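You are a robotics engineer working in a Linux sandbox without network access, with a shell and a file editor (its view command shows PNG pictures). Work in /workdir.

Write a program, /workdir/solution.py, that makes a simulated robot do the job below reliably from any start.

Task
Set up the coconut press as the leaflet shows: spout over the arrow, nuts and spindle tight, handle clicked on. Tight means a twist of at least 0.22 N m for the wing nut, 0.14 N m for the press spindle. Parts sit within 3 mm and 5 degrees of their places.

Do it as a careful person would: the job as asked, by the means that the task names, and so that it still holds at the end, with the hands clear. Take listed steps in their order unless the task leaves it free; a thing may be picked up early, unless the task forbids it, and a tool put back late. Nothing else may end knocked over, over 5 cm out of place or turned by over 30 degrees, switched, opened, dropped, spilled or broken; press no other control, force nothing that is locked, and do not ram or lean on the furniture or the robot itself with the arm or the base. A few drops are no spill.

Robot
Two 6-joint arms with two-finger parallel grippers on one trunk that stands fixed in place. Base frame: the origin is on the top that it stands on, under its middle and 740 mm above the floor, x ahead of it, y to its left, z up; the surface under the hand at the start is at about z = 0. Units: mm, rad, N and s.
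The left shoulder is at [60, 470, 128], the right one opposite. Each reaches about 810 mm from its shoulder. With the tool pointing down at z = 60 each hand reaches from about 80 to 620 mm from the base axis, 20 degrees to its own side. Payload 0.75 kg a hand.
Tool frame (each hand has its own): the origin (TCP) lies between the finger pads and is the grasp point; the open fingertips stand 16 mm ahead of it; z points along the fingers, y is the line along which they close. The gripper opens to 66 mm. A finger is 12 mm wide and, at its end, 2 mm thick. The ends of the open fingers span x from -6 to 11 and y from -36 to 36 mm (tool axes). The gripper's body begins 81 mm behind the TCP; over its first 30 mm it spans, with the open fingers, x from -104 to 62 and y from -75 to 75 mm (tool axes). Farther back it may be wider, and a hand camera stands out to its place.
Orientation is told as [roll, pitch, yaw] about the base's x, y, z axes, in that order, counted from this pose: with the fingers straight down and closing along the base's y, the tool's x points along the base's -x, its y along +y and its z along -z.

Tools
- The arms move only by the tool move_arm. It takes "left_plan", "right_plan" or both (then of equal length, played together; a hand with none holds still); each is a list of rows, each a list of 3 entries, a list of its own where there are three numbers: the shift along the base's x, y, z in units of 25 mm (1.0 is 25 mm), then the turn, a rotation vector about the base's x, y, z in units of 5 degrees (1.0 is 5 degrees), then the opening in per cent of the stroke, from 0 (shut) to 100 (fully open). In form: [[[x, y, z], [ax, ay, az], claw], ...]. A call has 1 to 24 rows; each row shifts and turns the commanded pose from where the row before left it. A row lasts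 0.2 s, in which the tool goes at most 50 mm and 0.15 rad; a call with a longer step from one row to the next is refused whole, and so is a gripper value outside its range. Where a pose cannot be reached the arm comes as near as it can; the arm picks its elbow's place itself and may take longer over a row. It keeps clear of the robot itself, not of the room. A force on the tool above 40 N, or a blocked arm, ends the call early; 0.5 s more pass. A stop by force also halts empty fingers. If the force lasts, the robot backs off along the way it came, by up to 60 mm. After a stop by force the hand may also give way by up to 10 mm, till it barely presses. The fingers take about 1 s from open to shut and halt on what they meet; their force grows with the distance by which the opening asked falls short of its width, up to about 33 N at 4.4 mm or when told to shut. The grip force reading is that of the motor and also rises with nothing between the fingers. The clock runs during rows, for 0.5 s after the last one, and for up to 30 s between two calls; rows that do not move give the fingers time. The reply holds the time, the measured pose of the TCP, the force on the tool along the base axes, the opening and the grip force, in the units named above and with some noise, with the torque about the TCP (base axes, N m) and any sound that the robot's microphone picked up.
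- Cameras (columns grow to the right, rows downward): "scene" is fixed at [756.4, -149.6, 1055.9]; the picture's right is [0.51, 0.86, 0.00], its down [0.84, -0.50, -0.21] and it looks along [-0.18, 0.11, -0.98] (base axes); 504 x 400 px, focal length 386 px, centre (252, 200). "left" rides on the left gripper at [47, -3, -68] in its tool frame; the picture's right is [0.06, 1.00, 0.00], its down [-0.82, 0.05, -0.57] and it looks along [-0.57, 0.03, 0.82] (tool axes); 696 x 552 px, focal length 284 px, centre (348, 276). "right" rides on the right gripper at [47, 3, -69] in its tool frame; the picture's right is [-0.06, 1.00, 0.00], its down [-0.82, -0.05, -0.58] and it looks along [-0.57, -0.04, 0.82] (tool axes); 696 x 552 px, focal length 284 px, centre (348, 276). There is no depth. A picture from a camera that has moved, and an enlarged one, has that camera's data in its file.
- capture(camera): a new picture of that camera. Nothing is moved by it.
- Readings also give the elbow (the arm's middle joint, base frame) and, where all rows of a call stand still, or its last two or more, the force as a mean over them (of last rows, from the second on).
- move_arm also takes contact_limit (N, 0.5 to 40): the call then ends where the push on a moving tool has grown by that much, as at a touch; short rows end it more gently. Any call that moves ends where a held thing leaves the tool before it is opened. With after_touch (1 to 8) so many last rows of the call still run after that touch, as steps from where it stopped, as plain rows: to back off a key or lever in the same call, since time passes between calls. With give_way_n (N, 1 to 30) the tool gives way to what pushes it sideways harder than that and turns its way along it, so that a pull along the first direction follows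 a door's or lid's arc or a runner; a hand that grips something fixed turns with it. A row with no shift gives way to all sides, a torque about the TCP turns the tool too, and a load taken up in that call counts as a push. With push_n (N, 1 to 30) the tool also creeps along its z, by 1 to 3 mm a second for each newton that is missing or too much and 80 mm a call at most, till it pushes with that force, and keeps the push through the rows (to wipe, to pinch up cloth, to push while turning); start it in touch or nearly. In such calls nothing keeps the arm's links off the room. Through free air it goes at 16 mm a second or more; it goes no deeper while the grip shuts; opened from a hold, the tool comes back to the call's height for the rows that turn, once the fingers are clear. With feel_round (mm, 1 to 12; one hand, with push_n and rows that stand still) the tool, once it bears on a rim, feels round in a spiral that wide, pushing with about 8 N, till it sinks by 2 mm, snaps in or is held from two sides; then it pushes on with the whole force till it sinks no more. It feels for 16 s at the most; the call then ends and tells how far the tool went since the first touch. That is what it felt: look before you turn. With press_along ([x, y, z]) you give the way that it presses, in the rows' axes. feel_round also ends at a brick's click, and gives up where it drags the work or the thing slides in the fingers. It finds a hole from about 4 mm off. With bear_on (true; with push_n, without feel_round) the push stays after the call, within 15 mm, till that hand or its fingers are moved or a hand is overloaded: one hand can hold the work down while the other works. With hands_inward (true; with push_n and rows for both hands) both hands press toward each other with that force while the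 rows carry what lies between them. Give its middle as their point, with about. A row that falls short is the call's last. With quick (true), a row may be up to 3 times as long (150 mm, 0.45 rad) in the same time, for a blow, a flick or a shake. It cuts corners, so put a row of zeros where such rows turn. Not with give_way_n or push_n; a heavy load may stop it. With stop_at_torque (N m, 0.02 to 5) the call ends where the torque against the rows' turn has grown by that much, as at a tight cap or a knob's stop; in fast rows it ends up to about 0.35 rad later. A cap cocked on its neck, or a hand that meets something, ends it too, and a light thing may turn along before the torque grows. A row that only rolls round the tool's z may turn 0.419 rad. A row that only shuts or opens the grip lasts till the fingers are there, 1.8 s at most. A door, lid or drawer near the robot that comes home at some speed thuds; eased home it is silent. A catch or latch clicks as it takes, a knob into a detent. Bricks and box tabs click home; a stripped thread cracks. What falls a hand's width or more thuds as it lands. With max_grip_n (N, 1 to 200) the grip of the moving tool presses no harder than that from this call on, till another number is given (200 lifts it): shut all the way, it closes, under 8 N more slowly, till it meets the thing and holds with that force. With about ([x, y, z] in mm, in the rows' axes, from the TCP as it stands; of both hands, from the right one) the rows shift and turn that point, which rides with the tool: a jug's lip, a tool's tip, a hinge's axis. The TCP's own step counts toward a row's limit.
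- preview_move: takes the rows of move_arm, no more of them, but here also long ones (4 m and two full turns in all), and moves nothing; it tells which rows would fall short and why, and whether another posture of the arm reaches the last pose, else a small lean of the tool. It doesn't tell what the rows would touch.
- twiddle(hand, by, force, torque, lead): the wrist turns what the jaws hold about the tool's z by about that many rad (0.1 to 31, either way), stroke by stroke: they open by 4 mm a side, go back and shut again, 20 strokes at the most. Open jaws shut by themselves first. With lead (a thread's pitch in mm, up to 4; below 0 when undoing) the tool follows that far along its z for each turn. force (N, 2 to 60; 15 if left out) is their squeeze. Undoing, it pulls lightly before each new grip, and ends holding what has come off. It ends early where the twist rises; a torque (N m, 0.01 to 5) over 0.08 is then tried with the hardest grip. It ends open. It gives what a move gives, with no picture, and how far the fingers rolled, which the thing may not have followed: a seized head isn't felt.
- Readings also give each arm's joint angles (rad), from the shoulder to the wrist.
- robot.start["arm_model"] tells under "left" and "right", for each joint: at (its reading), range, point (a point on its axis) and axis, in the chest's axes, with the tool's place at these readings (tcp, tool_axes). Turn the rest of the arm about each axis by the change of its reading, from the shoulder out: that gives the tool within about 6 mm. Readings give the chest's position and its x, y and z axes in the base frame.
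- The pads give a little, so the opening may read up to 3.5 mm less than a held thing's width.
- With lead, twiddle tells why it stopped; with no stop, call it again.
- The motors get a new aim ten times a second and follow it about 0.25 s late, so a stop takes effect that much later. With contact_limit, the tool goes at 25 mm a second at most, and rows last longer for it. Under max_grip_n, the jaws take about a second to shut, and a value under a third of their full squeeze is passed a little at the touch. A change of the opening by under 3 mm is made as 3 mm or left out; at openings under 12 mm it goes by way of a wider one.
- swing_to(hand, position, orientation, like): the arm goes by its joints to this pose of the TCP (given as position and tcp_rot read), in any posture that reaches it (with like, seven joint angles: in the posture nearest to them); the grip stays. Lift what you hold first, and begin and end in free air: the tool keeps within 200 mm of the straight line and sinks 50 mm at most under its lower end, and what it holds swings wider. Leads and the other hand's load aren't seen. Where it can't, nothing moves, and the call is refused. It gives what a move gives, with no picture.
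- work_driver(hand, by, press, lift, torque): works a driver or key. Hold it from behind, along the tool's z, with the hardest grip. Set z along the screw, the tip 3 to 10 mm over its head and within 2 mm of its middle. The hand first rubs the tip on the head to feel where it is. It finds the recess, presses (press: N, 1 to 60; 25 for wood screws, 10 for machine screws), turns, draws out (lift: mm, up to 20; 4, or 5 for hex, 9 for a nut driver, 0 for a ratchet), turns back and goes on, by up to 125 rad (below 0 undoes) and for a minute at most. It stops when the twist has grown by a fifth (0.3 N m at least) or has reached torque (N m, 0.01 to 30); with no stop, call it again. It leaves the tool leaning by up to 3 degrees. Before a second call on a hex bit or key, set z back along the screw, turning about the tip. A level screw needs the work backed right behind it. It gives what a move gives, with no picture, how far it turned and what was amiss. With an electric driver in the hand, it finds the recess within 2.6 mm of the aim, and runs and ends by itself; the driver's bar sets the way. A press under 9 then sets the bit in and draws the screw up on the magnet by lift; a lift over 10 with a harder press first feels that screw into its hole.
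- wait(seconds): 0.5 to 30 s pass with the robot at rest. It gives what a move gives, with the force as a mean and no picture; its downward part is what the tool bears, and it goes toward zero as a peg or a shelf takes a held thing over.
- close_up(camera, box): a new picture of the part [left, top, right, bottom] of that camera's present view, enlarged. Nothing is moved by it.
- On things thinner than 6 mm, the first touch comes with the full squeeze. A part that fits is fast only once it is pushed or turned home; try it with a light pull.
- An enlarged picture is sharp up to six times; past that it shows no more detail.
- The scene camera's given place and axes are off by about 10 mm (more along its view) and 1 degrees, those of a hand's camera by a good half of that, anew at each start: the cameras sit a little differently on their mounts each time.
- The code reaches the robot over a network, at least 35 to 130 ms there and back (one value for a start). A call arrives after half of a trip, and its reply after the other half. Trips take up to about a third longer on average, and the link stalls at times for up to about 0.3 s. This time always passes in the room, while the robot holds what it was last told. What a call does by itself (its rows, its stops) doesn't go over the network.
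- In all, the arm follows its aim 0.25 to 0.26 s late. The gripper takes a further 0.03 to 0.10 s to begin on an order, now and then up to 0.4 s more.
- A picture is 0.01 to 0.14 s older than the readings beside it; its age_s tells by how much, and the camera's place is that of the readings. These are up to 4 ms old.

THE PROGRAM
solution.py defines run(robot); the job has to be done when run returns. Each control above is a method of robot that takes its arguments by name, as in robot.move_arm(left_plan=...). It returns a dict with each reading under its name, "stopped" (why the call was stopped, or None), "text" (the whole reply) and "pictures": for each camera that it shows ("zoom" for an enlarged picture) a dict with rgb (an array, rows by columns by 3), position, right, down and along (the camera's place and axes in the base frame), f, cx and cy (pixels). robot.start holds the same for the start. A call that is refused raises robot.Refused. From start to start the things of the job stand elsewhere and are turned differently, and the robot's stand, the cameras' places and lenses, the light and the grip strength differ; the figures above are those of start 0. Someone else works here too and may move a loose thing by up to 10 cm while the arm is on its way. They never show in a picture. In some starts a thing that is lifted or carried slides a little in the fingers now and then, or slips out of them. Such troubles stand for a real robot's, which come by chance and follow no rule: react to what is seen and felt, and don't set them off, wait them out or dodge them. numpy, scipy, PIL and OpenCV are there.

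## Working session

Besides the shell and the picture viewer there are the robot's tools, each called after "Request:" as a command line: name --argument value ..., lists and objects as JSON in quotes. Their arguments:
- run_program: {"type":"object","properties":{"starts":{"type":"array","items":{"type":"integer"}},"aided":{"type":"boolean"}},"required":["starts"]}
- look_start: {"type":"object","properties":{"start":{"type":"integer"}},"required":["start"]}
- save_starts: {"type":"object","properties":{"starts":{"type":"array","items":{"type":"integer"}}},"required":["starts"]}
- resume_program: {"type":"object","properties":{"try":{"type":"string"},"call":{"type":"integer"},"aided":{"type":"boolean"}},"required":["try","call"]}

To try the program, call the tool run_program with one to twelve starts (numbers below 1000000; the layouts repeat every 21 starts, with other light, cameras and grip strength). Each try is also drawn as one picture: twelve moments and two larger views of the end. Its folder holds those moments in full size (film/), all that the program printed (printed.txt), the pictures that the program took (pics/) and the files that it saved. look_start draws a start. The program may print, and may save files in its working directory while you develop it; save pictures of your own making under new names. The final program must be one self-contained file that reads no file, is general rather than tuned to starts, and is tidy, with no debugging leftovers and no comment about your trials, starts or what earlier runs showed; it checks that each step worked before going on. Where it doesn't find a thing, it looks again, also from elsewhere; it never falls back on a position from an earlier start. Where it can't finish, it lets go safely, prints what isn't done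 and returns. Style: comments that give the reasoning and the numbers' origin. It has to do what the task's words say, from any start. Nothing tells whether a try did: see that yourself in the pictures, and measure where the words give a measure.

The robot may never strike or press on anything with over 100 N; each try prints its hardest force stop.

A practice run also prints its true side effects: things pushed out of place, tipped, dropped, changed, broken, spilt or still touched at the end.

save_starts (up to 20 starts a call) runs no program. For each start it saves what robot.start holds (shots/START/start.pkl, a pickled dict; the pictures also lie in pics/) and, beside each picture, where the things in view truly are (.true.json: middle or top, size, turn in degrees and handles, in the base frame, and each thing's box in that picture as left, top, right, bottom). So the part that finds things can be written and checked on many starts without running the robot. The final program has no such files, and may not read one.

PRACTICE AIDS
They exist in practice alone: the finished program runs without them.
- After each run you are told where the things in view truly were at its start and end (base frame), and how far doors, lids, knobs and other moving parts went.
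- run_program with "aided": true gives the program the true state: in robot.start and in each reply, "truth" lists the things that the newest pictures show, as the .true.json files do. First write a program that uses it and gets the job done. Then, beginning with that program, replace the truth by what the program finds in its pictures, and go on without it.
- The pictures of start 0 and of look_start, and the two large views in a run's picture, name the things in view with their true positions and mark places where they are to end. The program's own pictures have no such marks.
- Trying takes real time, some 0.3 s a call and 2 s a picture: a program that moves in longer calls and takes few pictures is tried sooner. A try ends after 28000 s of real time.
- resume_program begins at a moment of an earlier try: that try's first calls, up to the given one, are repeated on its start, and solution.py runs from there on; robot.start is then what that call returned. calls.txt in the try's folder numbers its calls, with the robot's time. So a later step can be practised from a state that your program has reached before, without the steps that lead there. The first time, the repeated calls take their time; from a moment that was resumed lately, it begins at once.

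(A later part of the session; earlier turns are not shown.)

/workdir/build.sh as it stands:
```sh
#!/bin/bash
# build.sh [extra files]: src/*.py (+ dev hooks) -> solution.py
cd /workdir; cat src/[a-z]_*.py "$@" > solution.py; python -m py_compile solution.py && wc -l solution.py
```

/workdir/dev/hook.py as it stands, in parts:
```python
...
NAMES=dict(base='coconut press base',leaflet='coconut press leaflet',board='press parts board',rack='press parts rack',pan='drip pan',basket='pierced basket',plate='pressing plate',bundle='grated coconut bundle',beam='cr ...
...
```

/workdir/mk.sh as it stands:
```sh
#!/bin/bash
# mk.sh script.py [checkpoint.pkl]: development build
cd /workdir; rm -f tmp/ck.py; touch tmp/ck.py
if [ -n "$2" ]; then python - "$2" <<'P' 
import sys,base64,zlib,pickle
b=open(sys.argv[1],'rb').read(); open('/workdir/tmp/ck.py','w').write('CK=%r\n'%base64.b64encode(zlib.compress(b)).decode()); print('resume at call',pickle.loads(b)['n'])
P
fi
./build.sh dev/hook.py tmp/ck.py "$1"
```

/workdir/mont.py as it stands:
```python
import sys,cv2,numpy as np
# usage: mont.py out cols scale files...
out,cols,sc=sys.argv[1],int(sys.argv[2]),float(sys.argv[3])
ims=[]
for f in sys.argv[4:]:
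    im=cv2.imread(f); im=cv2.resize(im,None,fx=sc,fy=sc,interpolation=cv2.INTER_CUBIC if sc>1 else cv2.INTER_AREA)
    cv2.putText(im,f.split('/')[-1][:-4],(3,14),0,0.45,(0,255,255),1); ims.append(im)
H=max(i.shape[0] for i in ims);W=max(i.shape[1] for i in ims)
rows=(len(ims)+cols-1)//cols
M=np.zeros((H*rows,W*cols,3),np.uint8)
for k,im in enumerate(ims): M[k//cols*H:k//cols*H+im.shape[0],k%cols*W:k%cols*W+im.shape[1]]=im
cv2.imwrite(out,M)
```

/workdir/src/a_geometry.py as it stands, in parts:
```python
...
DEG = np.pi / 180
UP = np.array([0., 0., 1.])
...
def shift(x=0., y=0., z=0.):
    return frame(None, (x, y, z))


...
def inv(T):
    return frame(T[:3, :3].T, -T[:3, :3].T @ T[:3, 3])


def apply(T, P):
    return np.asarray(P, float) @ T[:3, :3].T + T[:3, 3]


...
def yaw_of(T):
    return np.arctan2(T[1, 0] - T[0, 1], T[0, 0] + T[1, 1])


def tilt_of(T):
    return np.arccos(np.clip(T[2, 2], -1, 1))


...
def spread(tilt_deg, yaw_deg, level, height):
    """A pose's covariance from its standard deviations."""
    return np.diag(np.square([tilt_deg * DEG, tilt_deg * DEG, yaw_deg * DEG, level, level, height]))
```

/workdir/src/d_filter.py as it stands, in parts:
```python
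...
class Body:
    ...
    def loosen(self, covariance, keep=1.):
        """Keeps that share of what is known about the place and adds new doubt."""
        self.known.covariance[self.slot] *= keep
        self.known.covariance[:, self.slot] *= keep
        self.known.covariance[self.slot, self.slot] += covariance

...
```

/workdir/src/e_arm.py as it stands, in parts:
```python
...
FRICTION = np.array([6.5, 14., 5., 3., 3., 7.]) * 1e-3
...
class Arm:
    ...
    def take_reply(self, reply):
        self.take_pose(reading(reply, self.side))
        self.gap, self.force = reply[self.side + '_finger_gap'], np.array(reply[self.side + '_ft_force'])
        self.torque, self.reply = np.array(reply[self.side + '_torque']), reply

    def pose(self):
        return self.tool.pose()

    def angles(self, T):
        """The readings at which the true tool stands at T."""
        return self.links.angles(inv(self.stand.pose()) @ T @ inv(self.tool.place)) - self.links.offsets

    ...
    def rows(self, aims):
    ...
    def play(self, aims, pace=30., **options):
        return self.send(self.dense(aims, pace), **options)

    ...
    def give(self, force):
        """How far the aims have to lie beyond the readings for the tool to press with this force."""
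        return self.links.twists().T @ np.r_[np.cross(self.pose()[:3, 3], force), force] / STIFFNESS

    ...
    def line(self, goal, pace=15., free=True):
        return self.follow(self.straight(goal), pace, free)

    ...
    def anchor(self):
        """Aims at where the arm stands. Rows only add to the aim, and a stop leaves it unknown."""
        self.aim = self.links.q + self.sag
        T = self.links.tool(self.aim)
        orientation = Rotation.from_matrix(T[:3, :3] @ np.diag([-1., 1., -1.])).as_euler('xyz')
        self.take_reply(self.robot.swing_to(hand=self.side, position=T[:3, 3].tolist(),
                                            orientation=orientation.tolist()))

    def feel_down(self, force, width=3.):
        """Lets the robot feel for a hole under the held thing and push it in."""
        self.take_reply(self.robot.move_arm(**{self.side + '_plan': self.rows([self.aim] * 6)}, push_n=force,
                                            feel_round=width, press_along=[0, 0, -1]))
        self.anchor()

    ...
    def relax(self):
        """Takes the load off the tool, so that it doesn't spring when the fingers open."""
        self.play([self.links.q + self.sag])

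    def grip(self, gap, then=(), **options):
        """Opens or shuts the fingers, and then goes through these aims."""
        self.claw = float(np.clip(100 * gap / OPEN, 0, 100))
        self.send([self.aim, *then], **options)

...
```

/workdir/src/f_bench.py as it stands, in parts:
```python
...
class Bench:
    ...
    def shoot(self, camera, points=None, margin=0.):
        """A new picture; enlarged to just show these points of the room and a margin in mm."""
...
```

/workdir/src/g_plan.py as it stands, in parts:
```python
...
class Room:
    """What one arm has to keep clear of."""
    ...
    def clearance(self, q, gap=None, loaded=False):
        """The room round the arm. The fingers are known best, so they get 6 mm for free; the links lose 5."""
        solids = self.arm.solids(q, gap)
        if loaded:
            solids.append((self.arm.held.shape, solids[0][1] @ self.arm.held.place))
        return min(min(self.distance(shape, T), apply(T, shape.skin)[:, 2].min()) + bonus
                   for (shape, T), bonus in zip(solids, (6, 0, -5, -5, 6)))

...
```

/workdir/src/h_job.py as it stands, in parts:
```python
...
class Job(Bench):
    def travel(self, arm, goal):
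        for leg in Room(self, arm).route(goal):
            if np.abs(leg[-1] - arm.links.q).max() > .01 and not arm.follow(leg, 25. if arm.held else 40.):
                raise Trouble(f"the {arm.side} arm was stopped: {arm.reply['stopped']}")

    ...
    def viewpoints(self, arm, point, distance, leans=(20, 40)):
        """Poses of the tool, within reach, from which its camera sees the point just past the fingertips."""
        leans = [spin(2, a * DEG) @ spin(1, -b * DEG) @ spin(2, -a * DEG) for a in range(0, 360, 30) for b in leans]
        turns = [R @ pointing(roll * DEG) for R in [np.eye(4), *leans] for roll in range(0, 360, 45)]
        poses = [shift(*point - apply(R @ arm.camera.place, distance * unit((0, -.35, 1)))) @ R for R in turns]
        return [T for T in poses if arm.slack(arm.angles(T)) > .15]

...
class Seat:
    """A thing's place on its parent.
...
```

Request:
resume_program --try "025_start1" --call 688 --aided true

```text
start 1: the program ran to its end; ended at 1243 s after 16 calls; force stops 0; side effects: press spindle is still touched; press handle is still touched; picture: runs/026_start1/film.png
truly, at the start (base frame, mm): coconut press base middle [530.0, 59.0, 80.0], turned 88.0 degrees; drip pan middle [599.0, -180.0, 23.0], turned 90.0 degrees; pierced basket middle [399.0, -335.0, 45.0], turned -38.0 degrees; grated coconut bundle middle [646.0, -292.0, 38.0], turned 78.0 degrees; pressing plate middle [527.0, -306.0, 28.0], turned 15.0 degrees; cross beam middle [656.0, 329.0, 41.0], turned 92.0 degrees; wing nut middle [578.0, 262.0, 40.0], turned 92.0 degrees; wing nut middle [576.0, 336.0, 40.0], turned 92.0 degrees; press spindle middle [493.0, 404.0, 49.0], turned 92.0 degrees; red press handle middle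 [477.0, 293.0, 37.0], turned 92.0 degrees; coconut press leaflet middle [178.0, 41.0, 133.0], turned 88.0 degrees; press parts rack middle [555.0, 346.0, 15.0], turned 92.0 degrees; press parts board middle [530.0, -235.0, 5.0], turned 90.0 degrees
truly, at the end (base frame, mm): coconut press base middle [349.0, 13.0, 80.0], turned 88.0 degrees; drip pan middle [364.0, 12.0, 31.0], turned 87.0 degrees; pierced basket middle [350.0, 13.0, 57.0], turned 68.0 degrees; pressing plate middle [350.0, 13.0, 95.0], turned -50.0 degrees; cross beam middle [349.0, 13.0, 145.0], turned 87.0 degrees; wing nut middle [352.0, 85.0, 162.0], turned 36.0 degrees; wing nut middle [346.0, -59.0, 162.0], turned 17.0 degrees; press spindle middle [349.0, 13.0, 158.0], turned 34.0 degrees; red press handle middle [349.0, 13.0, 197.0], turned 123.0 degrees; coconut press leaflet middle [178.0, 41.0, 133.0], turned 88.0 degrees; press parts board middle [530.0, -235.0, 5.0], turned 90.0 degrees; press parts rack middle [555.0, 346.0, 15.0], turned 92.0 degrees
]
left_elbow: [154.0, 331.9, 384.0]
right_position: [305.8, -495.7, 253.4]
right_tcp_rot: [0.008, -0.012, -0.044]
right_ft_force: [0.7, 0.1, 0.1]
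right_mean force: [0.7, -0.2, 0.61]
right_torque: [0.04, 0.07, 0.05]
right_finger_gap: 46.8
right_finger_force: 0.1
right_joint angles: [-0.112, -0.374, 0.0, 1.864, 0.009, 1.641, -0.068]
right_elbow: [6.0, -464.2, 429.0]
left joints allow a turn about the tool's z of: [2.967, -2.967]
the left tool went since the first touch: [-0.4, 1.3, -0.3]
chest position: [0.0, 0.0, 128.0]
chest axes: [[1.0, 0.0, 0.0], [0.0, 1.0, 0.0001], [0.0, -0.0001, 1.0]]
   [695] left sees spindle 0.44 n17 NO moved [-0. -0.  0.] [-0.1  0.  -0. ] err [-3.1 -2.5  1. ] yaw -0.4 tilt 0.6/0
  handle [-0.2  0.3  2. ] 0.1981317044054644 -0.9249121579706261 [([349.0, 13.0, 158.0], 34.0, 0), ([349.0, 14.0, 198.0], 123.0, 0)]
10 1226.8 [ 0.1  0.2 12.1] [-0.26, -0.22, 8.62] [351.9, 19.6, 206.6] ["left joints allow a turn about the tool's z of: [2.967, -2.967]"]
   [698] left sees spindle 0.50 n15 moved [-0. -0.  0.] [-0.3  0.1  0.2] err [-3.1 -2.5  1. ] yaw -0.4 tilt 0.6/0
  handle [-0.1  0.3  0.9] 0.2619827080529211 -0.9893229812450701 [([349.0, 13.0, 158.0], 34.0, 0), ([349.0, 14.0, 197.0], 123.0, 0)]
16 1231.8 [-3.9  6.  17.5] [-2.54, 3.19, 12.4] [351.8, 20.3, 206.0] ["left joints allow a turn about the tool's z of: [2.967, -2.967]"]
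   [701] left sees spindle 0.48 n16 NO moved [-0. -0.  0.] [-0.1  0.1 -0.1] err [-3.1 -2.5  1. ] yaw -0.4 tilt 0.6/0
  handle [0.2 0.5 0.6] 0.4943875623447969 -1.3037836150378639 [([349.0, 13.0, 158.0], 34.0, 0), ([349.0, 13.0, 197.0], 123.0, 0)]
22 1236.8 [-7.2 11.7 23. ] [-4.41, 5.93, 15.78] [352.0, 21.0, 205.0] ["left joints allow a turn about the tool's z of: [2.967, -2.967]"]
   [704] left sees spindle 0.49 n16 NO moved [-0.  0.  0.] [0.1 0.1 0.1] err [-3.1 -2.5  1. ] yaw -0.4 tilt 0.6/0
  handle [0.4 0.5 0.8] 0.838587009205855 -1.3435989240306434 [([349.0, 13.0, 158.0], 34.0, 0), ([349.0, 13.0, 197.0], 123.0, 0)]
28 1241.8 [-10.4  17.1  29. ] [-6.86, 9.66, 18.75] [352.0, 21.8, 204.4] ["left joints allow a turn about the tool's z of: [2.967, -2.967]"]
   [707] left sees handle 0.73 n196 moved [-0.3  4.8  0. ] [-2.  -0.2  1. ] err [-2.7 -1.8  1.1] yaw -0.9 tilt 0.2/0
   [707] left sees spindle 0.48 n16 NO moved [ 0. -0. -0.] [-0.1  0.1 -0.1] err [-3.1 -2.5  1. ] yaw -0.4 tilt 0.6/0
  handle [-0.3  0.4  1.2] 0.7388186722364642 -1.4833013561341466 [([349.0, 13.0, 158.0], 34.0, 0), ([349.0, 13.0, 197.0], 123.0, 0)]
```

```bash
cd /workdir && head -60 runs/026_start1/printed.txt; tail -25 runs/026_start1/calls.txt; grep -n -i -E "click|sound|heard|thud" -r runs/*/printed.txt runs/*/calls.txt | head -20; sed -n 680,705p runs/025_start1/calls.txt | cut -c1-400
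```

```text
['stopped', 'text', 'time', 'left_position', 'left_tcp_rot', 'left_ft_force', 'left_mean force', 'left_torque', 'left_finger_gap', 'left_finger_force', 'left_joint angles', 'left_elbow', 'right_position', 'right_tcp_rot', 'right_ft_force', 'right_mean force', 'right_torque', 'right_finger_gap', 'right_finger_force', 'right_joint angles', 'right_elbow', "left joints allow a turn about the tool's z of", 'the left tool went since the first touch', 'chest position', 'chest axes', 'truth', 'pictures']
time: 1222.0
left_position: [351.7, 20.4, 207.1]
left_tcp_rot: [-0.068, -0.351, -0.932]
left_ft_force: [1.2, -6.6, -0.7]
left_mean force: [-0.41, -1.01, 5.59]
left_torque: [-0.06, -0.17, -0.05]
left_finger_gap: 22.8
left_finger_force: 32.6
left_joint angles: [0.976, 0.38, 0.0, 1.157, 0.054, 1.251, 0.023]
left_elbow: [154.0, 331.9, 384.0]
right_position: [305.8, -495.7, 253.4]
right_tcp_rot: [0.008, -0.012, -0.044]
right_ft_force: [0.7, 0.1, 0.1]
right_mean force: [0.7, -0.2, 0.61]
right_torque: [0.04, 0.07, 0.05]
right_finger_gap: 46.8
right_finger_force: 0.1
right_joint angles: [-0.112, -0.374, 0.0, 1.864, 0.009, 1.641, -0.068]
right_elbow: [6.0, -464.2, 429.0]
left joints allow a turn about the tool's z of: [2.967, -2.967]
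the left tool went since the first touch: [-0.4, 1.3, -0.3]
chest position: [0.0, 0.0, 128.0]
chest axes: [[1.0, 0.0, 0.0], [0.0, 1.0, 0.0001], [0.0, -0.0001, 1.0]]
   [695] left sees spindle 0.44 n17 NO moved [-0. -0.  0.] [-0.1  0.  -0. ] err [-3.1 -2.5  1. ] yaw -0.4 tilt 0.6/0
  handle [-0.2  0.3  2. ] 0.1981317044054644 -0.9249121579706261 [([349.0, 13.0, 158.0], 34.0, 0), ([349.0, 14.0, 198.0], 123.0, 0)]
10 1226.8 [ 0.1  0.2 12.1] [-0.26, -0.22, 8.62] [351.9, 19.6, 206.6] ["left joints allow a turn about the tool's z of: [2.967, -2.967]"]
   [698] left sees spindle 0.50 n15 moved [-0. -0.  0.] [-0.3  0.1  0.2] err [-3.1 -2.5  1. ] yaw -0.4 tilt 0.6/0
  handle [-0.1  0.3  0.9] 0.2619827080529211 -0.9893229812450701 [([349.0, 13.0, 158.0], 34.0, 0), ([349.0, 14.0, 197.0], 123.0, 0)]
16 1231.8 [-3.9  6.  17.5] [-2.54, 3.19, 12.4] [351.8, 20.3, 206.0] ["left joints allow a turn about the tool's z of: [2.967, -2.967]"]
   [701] left sees spindle 0.48 n16 NO moved [-0. -0.  0.] [-0.1  0.1 -0.1] err [-3.1 -2.5  1. ] yaw -0.4 tilt 0.6/0
  handle [0.2 0.5 0.6] 0.4943875623447969 -1.3037836150378639 [([349.0, 13.0, 158.0], 34.0, 0), ([349.0, 13.0, 197.0], 123.0, 0)]
22 1236.8 [-7.2 11.7 23. ] [-4.41, 5.93, 15.78] [352.0, 21.0, 205.0] ["left joints allow a turn about the tool's z of: [2.967, -2.967]"]
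   [704] left sees spindle 0.49 n16 NO moved [-0.  0.  0.] [0.1 0.1 0.1] err [-3.1 -2.5  1. ] yaw -0.4 tilt 0.6/0
  handle [0.4 0.5 0.8] 0.838587009205855 -1.3435989240306434 [([349.0, 13.0, 158.0], 34.0, 0), ([349.0, 13.0, 197.0], 123.0, 0)]
28 1241.8 [-10.4  17.1  29. ] [-6.86, 9.66, 18.75] [352.0, 21.8, 204.4] ["left joints allow a turn about the tool's z of: [2.967, -2.967]"]
   [707] left sees handle 0.73 n196 moved [-0.3  4.8  0. ] [-2.  -0.2  1. ] err [-2.7 -1.8  1.1] yaw -0.9 tilt 0.2/0
   [707] left sees spindle 0.48 n16 NO moved [ 0. -0. -0.] [-0.1  0.1 -0.1] err [-3.1 -2.5  1. ] yaw -0.4 tilt 0.6/0
  handle [-0.3  0.4  1.2] 0.7388186722364642 -1.4833013561341466 [([349.0, 13.0, 158.0], 34.0, 0), ([349.0, 13.0, 197.0], 123.0, 0)]
680 1194.7 s close_up
681 1196.5 s move_arm
682 1197.4 s move_arm
683 1198.2 s move_arm
684 1199.1 s move_arm
685 1199.9 s move_arm
686 1200.7 s move_arm
687 1201.6 s move_arm
688 1202.4 s move_arm
689 1203.6 s wait
690 1222.0 s move_arm
691 1222.9 s swing_to
692 1223.0 s close_up
693 1226.8 s move_arm
694 1227.7 s swing_to
695 1227.9 s close_up
696 1231.8 s move_arm
697 1232.8 s swing_to
698 1232.9 s close_up
699 1236.8 s move_arm
700 1237.7 s swing_to
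701 1237.9 s close_up
702 1241.8 s move_arm
703 1242.7 s swing_to
704 1242.9 s close_up
680 1194.7 s close_up
681 1196.5 s move_arm
682 1197.4 s move_arm
683 1198.2 s move_arm
684 1199.1 s move_arm
685 1199.9 s move_arm
686 1200.7 s move_arm
687 1201.6 s move_arm
688 1202.4 s move_arm
689 1220.8 s move_arm
690 1221.7 s swing_to
691 1221.9 s close_up
692 1226.0 s move_arm
693 1226.8 s swing_to
694 1227.0 s close_up
695 1231.0 s move_arm
696 1231.9 s swing_to
697 1232.0 s close_up
698 1233.8 s move_arm
699 1234.8 s move_arm
700 1236.7 s move_arm
701 1236.8 s close_up
```

```bash
cd /workdir && cat > dev/r7.py <<'E'
def script(j):
    arm=j.left; thing=j.handle
    seat=Seat([j.spindle,j.beam],shift(z=74),np.pi/2,14,26,(1.,1.5,.7,1.5),push=10,spare=9)
    def extra(r): return [l for l in r['text'].split('\n') if not l.startswith(('left_','right_','chest','time','left joints'))]
    arm.take_reply(j.robot.wait(seconds=.5))
    arm.feel_down(4)
    def look():
        thing.loosen(spread(2,2,1,2))
        j.look(arm,thing,j.spindle,j.beam,margin=25); x=inv(seat.pose())@thing.pose(); print('  handle',x[:3,3],tilt_of(x)/DEG,yaw_of(x)/DEG,[(t['centre'],t['yaw'],t['tilt']) for t in j.robot.truth if t['name'] in (NAMES['handle'],NAMES['spindle'])])
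    def pull():
        z0=arm.pose()[2,3]; q0=arm.links.q.copy(); up=arm.angles(shift(z=5)@arm.pose())-q0
        for F in (0,3,6,9,12,15,18,22,26):
            arm.play([q0+arm.sag+FRICTION*np.sign(up)+arm.give(F*UP)]*1)
            print('    pull',F,arm.pose()[2,3]-z0,arm.force,extra(arm.reply))
            if arm.pose()[2,3]-z0>3: break
        look()
    look(); pull()
    for F in (10,18,30):
        arm.relax()
        r=j.robot.move_arm(**{arm.side+'_plan':arm.rows([arm.aim]*24)},push_n=F,press_along=[0,0,-1]); arm.take_reply(r); print(F,r['time'],arm.force,r['left_mean force'],r['left_position'],extra(r)); arm.anchor()
        look(); pull()
E
./mk.sh dev/r7.py runs/025_start1/ck_hon.pkl; ls runs/007_start0/pics | head -50; ls start0/pics
```

```text
resume at call 691
1662 solution.py
000_left.json
000_left.png
000_right.json
000_right.png
000_scene.json
000_scene.png
002_left.json
002_left.png
003_zoom.json
003_zoom.png
006_left.json
006_left.png
007_zoom.json
007_zoom.png
009_left.json
009_left.png
010_zoom.json
010_zoom.png
013_left.json
013_left.png
014_zoom.json
014_zoom.png
016_left.json
016_left.png
017_zoom.json
017_zoom.png
020_left.json
020_left.png
021_zoom.json
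021_zoom.png
023_left.json
023_left.png
024_zoom.json
024_zoom.png
027_left.json
027_left.png
028_zoom.json
028_zoom.png
030_left.json
030_left.png
031_zoom.json
031_zoom.png
034_left.json
034_left.png
035_zoom.json
035_zoom.png
038_left.json
038_left.png
039_zoom.json
039_zoom.png
000_left.json
000_left.png
000_right.json
000_right.png
000_scene.json
000_scene.png
```

Request:
resume_program --try "025_start1" --call 688 --aided true

```text
start 1: the program ran to its end; ended at 1269 s after 39 calls; force stops 0; side effects: press handle is still touched; picture: runs/027_start1/film.png
truly, at the start (base frame, mm): coconut press base middle [530.0, 59.0, 80.0], turned 88.0 degrees; drip pan middle [599.0, -180.0, 23.0], turned 90.0 degrees; pierced basket middle [399.0, -335.0, 45.0], turned -38.0 degrees; grated coconut bundle middle [646.0, -292.0, 38.0], turned 78.0 degrees; pressing plate middle [527.0, -306.0, 28.0], turned 15.0 degrees; cross beam middle [656.0, 329.0, 41.0], turned 92.0 degrees; wing nut middle [578.0, 262.0, 40.0], turned 92.0 degrees; wing nut middle [576.0, 336.0, 40.0], turned 92.0 degrees; press spindle middle [493.0, 404.0, 49.0], turned 92.0 degrees; red press handle middle [477.0, 293.0, 37.0], turned 92.0 degrees; coconut press leaflet middle [178.0, 41.0, 133.0], turned 88.0 degrees; press parts rack middle [555.0, 346.0, 15.0], turned 92.0 degrees; press parts board middle [530.0, -235.0, 5.0], turned 90.0 degrees
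truly, at the end (base frame, mm): coconut press base middle [349.0, 13.0, 80.0], turned 88.0 degrees; drip pan middle [364.0, 12.0, 31.0], turned 87.0 degrees; pierced basket middle [350.0, 13.0, 57.0], turned 68.0 degrees; pressing plate middle [350.0, 13.0, 95.0], turned -50.0 degrees; cross beam middle [349.0, 13.0, 145.0], turned 87.0 degrees; wing nut middle [352.0, 85.0, 162.0], turned 36.0 degrees; wing nut middle [346.0, -59.0, 162.0], turned 17.0 degrees; press spindle middle [349.0, 13.0, 158.0], turned 34.0 degrees; red press handle middle [375.0, -24.0, 196.0], turned 120.0 degrees; coconut press leaflet middle [178.0, 41.0, 133.0], turned 88.0 degrees; press parts board middle [530.0, -235.0, 5.0], turned 90.0 degrees; press parts rack middle [555.0, 346.0, 15.0], turned 92.0 degrees
-1.8 -3.1  0.1] yaw -0.7 tilt 5.1/4
   [705] left sees spindle 0.45 n18 NO moved [-0.  0. -0.] [0.6 0.3 0.1] err [-3.1 -2.5  1. ] yaw -0.4 tilt 0.6/0
  handle [11.3  0.  34.1] 5.059878516953448 -0.3336150924186786 [([349.0, 13.0, 158.0], 34.0, 0), ([355.0, 5.0, 231.0], 124.0, 4)]
10 1239.2 [-0.2 -0.4 11.3] [0.5, -0.83, 8.03] [358.7, 11.2, 222.2] []
   [709] left sees spindle 0.48 n23 NO moved [ 0.  -0.1  0. ] [-0.6 -0.1 -0.2] err [-3.1 -2.5  1. ] yaw -0.4 tilt 0.6/0
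  handle [12.   0.2 15. ] 6.824521408544853 -0.4285445305810071 [([349.0, 13.0, 158.0], 34.0, 0), ([355.0, 5.0, 211.0], 124.0, 6)]
    pull 0 0.3740734552472418 [-2.6  2.7  1. ] []
    pull 3 1.3766173875971788 [-1.9  2.4 -1.1] []
    pull 6 4.9005354007937 [-0.9  2.6 -2.1] []
   [713] left sees spindle 0.47 n20 NO moved [ 0.  -0.1 -0. ] [-0.1  0.  -0.4] err [-3.1 -2.5  1. ] yaw -0.4 tilt 0.6/0
  handle [15.6  0.9 19.9] 7.881058563302466 -0.08346388853437088 [([349.0, 13.0, 158.0], 34.0, 0), ([358.0, 2.0, 216.0], 124.0, 7)]
18 1251.3 [ 2.  -2.2 15.7] [0.66, -1.12, 12.03] [364.4, 4.3, 191.8] []
   [717] left sees handle 0.38 n107 moved [-1.2 -1.6 -1.5] [ 0.2 -0.1  1.1] err [-4.3 -0.6 -5.3] yaw -0.2 tilt 13.7/53
  handle [ 22.7  -0.1 -12.8] 13.652142862413392 -1.7334624095643578 [([349.0, 13.0, 158.0], 34.0, 0), ([362.0, -6.0, 189.0], 122.0, 53)]
    pull 0 1.104053593303604 [ 1.2 -1.7 -2.2] []
    pull 3 8.061364860194203 [ 0.4 -2.1 -2. ] []
   [720] left sees handle 0.33 n142 NO moved [-0.1 -0.4  0.5] [-0.7 -0.4 -1.1] err [-4.5 -0.1 -4.3] yaw -0.1 tilt 14.8/52
  handle [23.6  0.1 -4.9] 14.750133739135068 -1.6005351444250344 [([349.0, 13.0, 158.0], 34.0, 0), ([363.0, -7.0, 196.0], 122.0, 52)]
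30 1262.4 [ 2.6 -4.7 20.4] [2.41, -3.6, 15.13] [371.3, -4.4, 166.8] []
   [724] left sees handle 0.00 n0 NO moved [0. 0. 0.] [0. 0. 0.] err [-5.1  1.4 -7. ] yaw 1.7 tilt 21.2/59
  handle [ 36.1  -0.8 -37.2] 20.90991821206786 -1.772766223842872 [([349.0, 13.0, 158.0], 34.0, 0), ([369.0, -19.0, 166.0], 120.0, 59)]
    pull 0 0.2528586430829307 [ 2.3 -5.1 -4.5] []
    pull 3 0.3845607526625088 [ 1.6 -3.8 -6.9] []
    pull 6 0.37558199630501576 [-2.1  0.6 -9.4] []
    pull 9 1.8875331135681108 [-1.3 -0.4 -8.9] []
    pull 12 29.17754972965463 [ 0.  -0.1 -2.7] []
   [730] left sees handle 0.35 n119 NO moved [3.9 1.7 0.2] [-0.4  1.  -0.6] err [-5.1 -0.2 -7.2] yaw 2.6 tilt 26.2/54
  handle [45.3  0.4 -7.2] 25.922666724036112 -0.8391798270817226 [([349.0, 13.0, 158.0], 34.0, 0), ([375.0, -24.0, 196.0], 120.0, 54)]
```

```bash
cd /workdir && head -24 runs/027_start1/printed.txt; python mont.py tmp/m.png 3 0.6 runs/027_start1/o069*.jpg runs/027_start1/o070*.jpg
```

```text
   [695] left sees spindle 0.45 n16 NO moved [-0. -0.  0.] [-0.2  0.   0.1] err [-3.1 -2.5  1. ] yaw -0.4 tilt 0.6/0
  handle [-0.4  0.4  1.9] 0.3130131005244042 -0.7991804766855227 [([349.0, 13.0, 158.0], 34.0, 0), ([349.0, 14.0, 198.0], 123.0, 0)]
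    pull 0 0.601357022399327 [ 0.7 -0.7  2.1] []
    pull 3 0.9003021808690619 [-3.3  4.  -3.3] []
    pull 6 1.5107901209793226 [-3.   4.8 -3.1] []
    pull 9 1.5106684892506905 [-4.   5.8 -3.7] []
    pull 12 1.5106684892506905 [-3.5  5.9 -5.4] []
    pull 15 1.5106684892506905 [-5.   8.3 -6. ] []
    pull 18 1.5106684892506905 [-6.   8.3 -6.5] []
    pull 22 1.4911283012058618 [ -8.5  11.6 -11.2] []
    pull 26 24.08368142474731 [-0.2 -1.4 -1.6] []
   [705] left sees handle 0.78 n179 moved [ 0.1  1.7 -0. ] [-1.8 -0.  -1.2] err [-1.8 -3.1  0.1] yaw -0.7 tilt 5.1/4
   [705] left sees spindle 0.45 n18 NO moved [-0.  0. -0.] [0.6 0.3 0.1] err [-3.1 -2.5  1. ] yaw -0.4 tilt 0.6/0
  handle [11.3  0.  34.1] 5.059878516953448 -0.3336150924186786 [([349.0, 13.0, 158.0], 34.0, 0), ([355.0, 5.0, 231.0], 124.0, 4)]
10 1239.2 [-0.2 -0.4 11.3] [0.5, -0.83, 8.03] [358.7, 11.2, 222.2] []
   [709] left sees spindle 0.48 n23 NO moved [ 0.  -0.1  0. ] [-0.6 -0.1 -0.2] err [-3.1 -2.5  1. ] yaw -0.4 tilt 0.6/0
  handle [12.   0.2 15. ] 6.824521408544853 -0.4285445305810071 [([349.0, 13.0, 158.0], 34.0, 0), ([355.0, 5.0, 211.0], 124.0, 6)]
    pull 0 0.3740734552472418 [-2.6  2.7  1. ] []
    pull 3 1.3766173875971788 [-1.9  2.4 -1.1] []
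    pull 6 4.9005354007937 [-0.9  2.6 -2.1] []
   [713] left sees spindle 0.47 n20 NO moved [ 0.  -0.1 -0. ] [-0.1  0.  -0.4] err [-3.1 -2.5  1. ] yaw -0.4 tilt 0.6/0
  handle [15.6  0.9 19.9] 7.881058563302466 -0.08346388853437088 [([349.0, 13.0, 158.0], 34.0, 0), ([358.0, 2.0, 216.0], 124.0, 7)]
18 1251.3 [ 2.  -2.2 15.7] [0.66, -1.12, 12.03] [364.4, 4.3, 191.8] []
   [717] left sees handle 0.38 n107 moved [-1.2 -1.6 -1.5] [ 0.2 -0.1  1.1] err [-4.3 -0.6 -5.3] yaw -0.2 tilt 13.7/53
```

```bash
cd /workdir && tail -5 runs/025_start1/printed.txt; cat > dev/r7.py <<'E'
def script(j):
    arm=j.left; thing=j.handle; eye=j.right
    seat=Seat([j.spindle,j.beam],shift(z=74),np.pi/2,14,26,(1.,1.5,.7,1.5),push=10,spare=9)
    def extra(r): return [l for l in r['text'].split('\n') if not l.startswith(('left_','right_','chest','time','left joints'))]
    arm.take_reply(j.robot.wait(seconds=.5)); eye.anchor()
    pt=apply(seat.pose(),(0,0,0)); room=Room(j,eye)
    poses=[T for T in j.viewpoints(eye,pt,150,(60,70,80,90,100)) if room.clearance(eye.angles(T))>25]
    poses.sort(key=lambda T:abs((T@eye.camera.place)[2,3]-pt[2]))
    for T in poses:
        try: j.travel(eye,T); print('eye',eye.camera.pose()[:3,3]); break
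        except Trouble: pass
    def look(tag):
        thing.loosen(spread(2,2,1,2))
        j.look(eye,thing,j.spindle,j.beam,margin=25)
        p=j.shoot(eye.camera,pt[None],25); cv2.imwrite(f'gap_{j.robot.n}_{tag}.png',p.im)
        x=inv(seat.pose())@thing.pose(); print('  handle',x[:3,3],tilt_of(x)/DEG,yaw_of(x)/DEG,[(t['centre'],t['yaw'],t['tilt']) for t in j.robot.truth if t['name'] in (NAMES['handle'],NAMES['spindle'])])
    look('above')
    arm.feel_down(4); look('feel')
    for F in (10,16,22,30):
        r=j.robot.move_arm(**{arm.side+'_plan':arm.rows([arm.aim]*24)},push_n=F,press_along=[0,0,-1]); arm.take_reply(r); print(F,r['time'],arm.force,r['left_mean force'],r['left_position'],extra(r))
        look(F); arm.anchor()
    arm.grip(40); look('open'); print(extra(arm.reply))
    arm.grip(0); z0=arm.pose()[2,3]
    for F in (4,8,12,16,20,25,30):
        r=j.robot.move_arm(**{arm.side+'_plan':arm.rows([arm.aim]*15)},push_n=F,press_along=[0,0,1]); arm.take_reply(r); print('pull',F,r['time'],arm.force,r['left_mean force'],r['left_position'],extra(r))
        if arm.pose()[2,3]-z0>6: break
        look(f'pull{F}')
    arm.anchor(); arm.line(shift(z=30)@arm.pose()); arm.line(shift(50,130)@arm.pose()); arm.grip(60); print(arm.reply['text'], list(arm.reply)); print(extra(j.robot.wait(seconds=1)))
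E
./mk.sh dev/r7.py runs/025_start1/ck_hon.pkl
```

```text
   [697] left sees handle 0.68 n188 moved [ 0.4  4.8 -0. ] [-1.3 -0.   0.9] err [-2.5 -2.2  0.7] yaw -0.7 tilt 0.3/0
   [697] left sees spindle 0.51 n15 moved [-0. -0. -0.] [-0.1  0.1 -0.1] err [-3.1 -2.5  1. ] yaw -0.4 tilt 0.6/0
  handle [0.2 0.3 0.8] 0.826763380230373 -1.2772143612242939 [([349.0, 13.0, 158.0], 34.0, 0), ([349.0, 13.0, 197.0], 123.0, 0)]
  handle [1.1 0.3 0.1] 0.9023995771732087 -1.1695838076546616 [([349.0, 13.0, 158.0], 34.0, 0), ([349.0, 13.0, 197.0], 123.0, 0)]
== handle done at call 701, real 1185s
resume at call 691
1669 solution.py
```

Request:
resume_program --try "025_start1" --call 688 --aided true

```text
start 1: the program ran to its end; ended at 1266 s after 34 calls; force stops 1, the hardest at 42 N; side effects: none; picture: runs/028_start1/film.png
truly, at the start (base frame, mm): coconut press base middle [530.0, 59.0, 80.0], turned 88.0 degrees; drip pan middle [599.0, -180.0, 23.0], turned 90.0 degrees; pierced basket middle [399.0, -335.0, 45.0], turned -38.0 degrees; grated coconut bundle middle [646.0, -292.0, 38.0], turned 78.0 degrees; pressing plate middle [527.0, -306.0, 28.0], turned 15.0 degrees; cross beam middle [656.0, 329.0, 41.0], turned 92.0 degrees; wing nut middle [578.0, 262.0, 40.0], turned 92.0 degrees; wing nut middle [576.0, 336.0, 40.0], turned 92.0 degrees; press spindle middle [493.0, 404.0, 49.0], turned 92.0 degrees; red press handle middle [477.0, 293.0, 37.0], turned 92.0 degrees; coconut press leaflet middle [178.0, 41.0, 133.0], turned 88.0 degrees; press parts rack middle [555.0, 346.0, 15.0], turned 92.0 degrees; press parts board middle [530.0, -235.0, 5.0], turned 90.0 degrees
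truly, at the end (base frame, mm): coconut press base middle [349.0, 13.0, 80.0], turned 88.0 degrees; drip pan middle [364.0, 11.0, 31.0], turned 87.0 degrees; pierced basket middle [350.0, 13.0, 57.0], turned 68.0 degrees; pressing plate middle [350.0, 13.0, 95.0], turned -50.0 degrees; cross beam middle [349.0, 13.0, 145.0], turned 87.0 degrees; wing nut middle [352.0, 85.0, 162.0], turned 36.0 degrees; wing nut middle [346.0, -59.0, 162.0], turned 17.0 degrees; press spindle middle [349.0, 13.0, 158.0], turned 34.0 degrees; red press handle middle [382.0, 150.0, 8.0], turned 177.0 degrees; coconut press leaflet middle [178.0, 41.0, 133.0], turned 88.0 degrees; press parts rack middle [555.0, 346.0, 15.0], turned 92.0 degrees; press parts board middle [530.0, -235.0, 5.0], turned 90.0 degrees
w the measured one']
   [713] right sees handle 0.00 n0 NO moved [0. 0. 0.] [0. 0. 0.] err [-1.6 -3.7 -0.2] yaw 0.1 tilt 13.3/0
   [713] right sees spindle 0.00 n0 NO moved [0. 0. 0.] [0. 0. 0.] err [-3.1 -2.5  1. ] yaw -0.4 tilt 0.6/0
   [713] right sees beam 0.00 n0 NO moved [0. 0. 0.] [0. 0. 0.] err [-2.6 -2.7  0.5] yaw -0.0 tilt 0.0/0
  handle [3.7 0.2 0. ] 13.383452165377953 -1.5366898164555618 [([349.0, 13.0, 158.0], 34.0, 0), ([349.0, 13.0, 197.0], 122.0, 0)]
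   [717] right sees handle 0.00 n0 NO moved [0. 0. 0.] [0. 0. 0.] err [-2.  -4.2  0.3] yaw 0.1 tilt 13.4/0
   [717] right sees spindle 0.00 n0 NO moved [0. 0. 0.] [0. 0. 0.] err [-3.1 -2.5  1. ] yaw -0.4 tilt 0.6/0
   [717] right sees beam 0.00 n0 NO moved [0. 0. 0.] [0. 0. 0.] err [-2.6 -2.7  0.5] yaw -0.0 tilt 0.0/0
  handle [ 3.8 -0.4  0.5] 13.38853241288419 -1.5554279365464478 [([349.0, 13.0, 158.0], 34.0, 0), ([349.0, 13.0, 197.0], 122.0, 0)]
['stops so far: 1, the hardest at 42 N']
pull 4 1258.3 [ 0.  2. -3.] [-0.06, 0.25, -2.69] [352.0, 21.8, 226.3] ['stops so far: 1, the hardest at 42 N']
   [724] heard: thud
time: 1264.7
left_position: [398.9, 150.9, 261.8]
left_tcp_rot: [-0.073, -0.606, -0.925]
left_ft_force: [2.9, -2.9, 1.3]
left_mean force: [3.32, -3.0, 1.56]
left_torque: [0.06, 0.01, 0.05]
left_finger_gap: 59.8
left_finger_force: 0.0
left_joint angles: [0.661, -0.005, 0.0, 1.587, 0.264, 1.005, -0.367]
left_elbow: [106.0, 435.0, 428.1]
right_position: [305.7, -495.9, 253.5]
right_tcp_rot: [0.009, -0.012, -0.042]
right_ft_force: [0.5, 0.2, 1.1]
right_mean force: [0.82, -0.17, 0.71]
right_torque: [0.04, 0.04, 0.02]
right_finger_gap: 46.8
right_finger_force: 0.1
right_joint angles: [-0.112, -0.374, 0.0, 1.864, 0.009, 1.641, -0.07]
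right_elbow: [6.0, -464.2, 429.0]
left joints allow a turn about the tool's z of: [2.618, -3.316]
chest position: [0.0, 0.0, 128.0]
chest axes: [[1.0, 0.0, 0.0], [0.0, 1.0, 0.0], [0.0, 0.0, 1.0]]
heard: thud
stops so far: 1, the hardest at 42 N ['stopped', 'text', 'time', 'left_position', 'left_tcp_rot', 'left_ft_force', 'left_mean force', 'left_torque', 'left_finger_gap', 'left_finger_force', 'left_joint angles', 'left_elbow', 'right_position', 'right_tcp_rot', 'right_ft_force', 'right_mean force', 'right_torque', 'right_finger_gap', 'right_finger_force', 'right_joint angles', 'right_elbow', "left joints allow a turn about the tool's z of", 'chest position', 'chest axes', 'heard', 'stops so far', 'truth', 'pictures']
['stops so far: 1, the hardest at 42 N']
```

```bash
cd /workdir && grep -v "right sees" runs/028_start1/printed.txt | head -24 | cut -c1-330; ls runs/028_start1/
```

```text
  handle [ 0.   0.2 16.7] 2.0717984560174623 -0.26441299394070295 [([349.0, 13.0, 158.0], 34.0, 0), ([349.0, 13.0, 213.0], 124.0, 1)]
  handle [0.4 0.7 0.9] 0.7708582314083215 -1.187222148402025 [([349.0, 13.0, 158.0], 34.0, 0), ([349.0, 13.0, 197.0], 123.0, 0)]
10 1230.8 [ 0.1  0.3 12.3] [-0.07, -0.16, 10.09] [352.0, 19.8, 206.5] []
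  handle [1.3 0.5 0.4] 1.2858701098620975 -1.3123850844949725 [([349.0, 13.0, 158.0], 34.0, 0), ([349.0, 13.0, 197.0], 123.0, 0)]
16 1237.4 [-4.2  5.4 18.2] [-2.98, 4.08, 14.86] [351.8, 20.1, 205.9] []
  handle [2.  0.2 0.2] 4.375896597123245 -1.3211744502247516 [([349.0, 13.0, 158.0], 34.0, 0), ([349.0, 13.0, 197.0], 123.0, 0)]
22 1244.1 [-8.1 11.7 23.7] [-5.85, 9.02, 19.47] [351.8, 20.7, 204.8] []
  handle [ 2.7  0.1 -0.3] 8.334995191166529 -1.3965061070420113 [([349.0, 13.0, 158.0], 34.0, 0), ([349.0, 13.0, 197.0], 123.0, 0)]
   [712] STOPPED stopped in row 23 (left hand): the force on the tool passed its limit at 42 N (the readings are from after the stop); the commanded pose is now the measured one
30 1250.6 [-1.3  2.   2.7] [-8.96, 13.91, 24.18] [352.2, 21.7, 204.3] ['stops so far: 1, the hardest at 42 N', 'stopped in row 23 (left hand): the force on the tool passed its limit at 42 N (the readings are from after the stop); the commanded pose is now the measured one']
  handle [3.7 0.2 0. ] 13.383452165377953 -1.5366898164555618 [([349.0, 13.0, 158.0], 34.0, 0), ([349.0, 13.0, 197.0], 122.0, 0)]
  handle [ 3.8 -0.4  0.5] 13.38853241288419 -1.5554279365464478 [([349.0, 13.0, 158.0], 34.0, 0), ([349.0, 13.0, 197.0], 122.0, 0)]
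['stops so far: 1, the hardest at 42 N']
pull 4 1258.3 [ 0.  2. -3.] [-0.06, 0.25, -2.69] [352.0, 21.8, 226.3] ['stops so far: 1, the hardest at 42 N']
   [724] heard: thud
time: 1264.7
left_position: [398.9, 150.9, 261.8]
left_tcp_rot: [-0.073, -0.606, -0.925]
left_ft_force: [2.9, -2.9, 1.3]
left_mean force: [3.32, -3.0, 1.56]
left_torque: [0.06, 0.01, 0.05]
left_finger_gap: 59.8
left_finger_force: 0.0
left_joint angles: [0.661, -0.005, 0.0, 1.587, 0.264, 1.005, -0.367]
calls.txt
film
film.png
gap_695_above.png
gap_699_feel.png
gap_702_10.png
gap_706_16.png
gap_710_22.png
gap_714_30.png
gap_718_open.png
o0694.jpg
o0698.jpg
o0701.jpg
o0705.jpg
o0709.jpg
o0713.jpg
o0717.jpg
p0694.pkl
p0695.pkl
p0698.pkl
p0699.pkl
p0701.pkl
p0702.pkl
p0705.pkl
p0706.pkl
p0709.pkl
p0710.pkl
p0713.pkl
p0714.pkl
p0717.pkl
p0718.pkl
pics
printed.txt
solution.py
trace.txt
```

```bash
cd /workdir && ls runs/002_start1/pics runs/003_start2/pics runs/004_start2/pics runs/005_start0/pics runs/006_start2/pics tmp pics | grep -v json | head -150
```

```text
pics:

runs/002_start1/pics:
000_left.png
000_right.png
000_scene.png

runs/003_start2/pics:
000_left.png
000_right.png
000_scene.png
001_zoom.png

runs/004_start2/pics:
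000_left.png
000_right.png
000_scene.png
001_zoom.png
002_zoom.png
003_zoom.png
004_zoom.png
005_zoom.png
006_zoom.png
007_zoom.png
008_zoom.png
009_zoom.png
010_zoom.png
011_zoom.png
012_zoom.png
013_zoom.png
014_zoom.png
015_zoom.png

runs/005_start0/pics:
000_left.png
000_right.png
000_scene.png

runs/006_start2/pics:
000_left.png
000_right.png
000_scene.png
002_left.png
004_left.png
005_zoom.png
008_left.png
009_zoom.png
011_left.png
023_left.png
024_scene.png

tmp:
a.png
b.png
ck.py
ck_x.pkl
m.png
m0.png
m1.png
p10.txt
p45.txt
```

```bash
cd /workdir && python mont.py tmp/m.png 4 0.55 runs/004_start2/pics/*zoom.png
```

```text
(no output)
```

View /workdir/tmp/m.png

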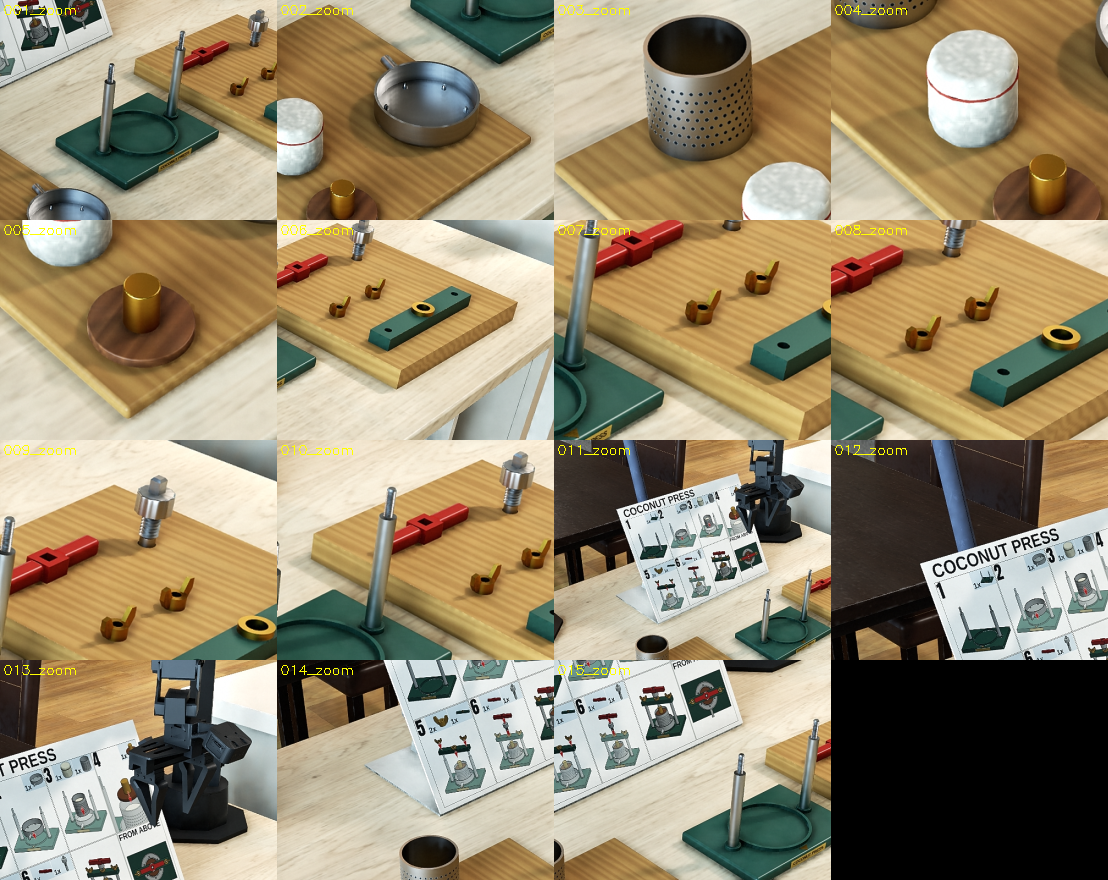

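```bash
cd /workdir && python mont.py tmp/m.png 2 1.2 runs/004_start2/pics/015_zoom.png runs/004_start2/pics/014_zoom.png runs/006_start2/pics/005_zoom.png runs/006_start2/pics/009_zoom.png; ls runs/008_start0/pics | grep zoom.png | wc -l; python mont.py tmp/m1.png 5 0.4 runs/008_start0/pics/*zoom.png runs/007_start0/pics/*zoom.png
```

```text
12
```

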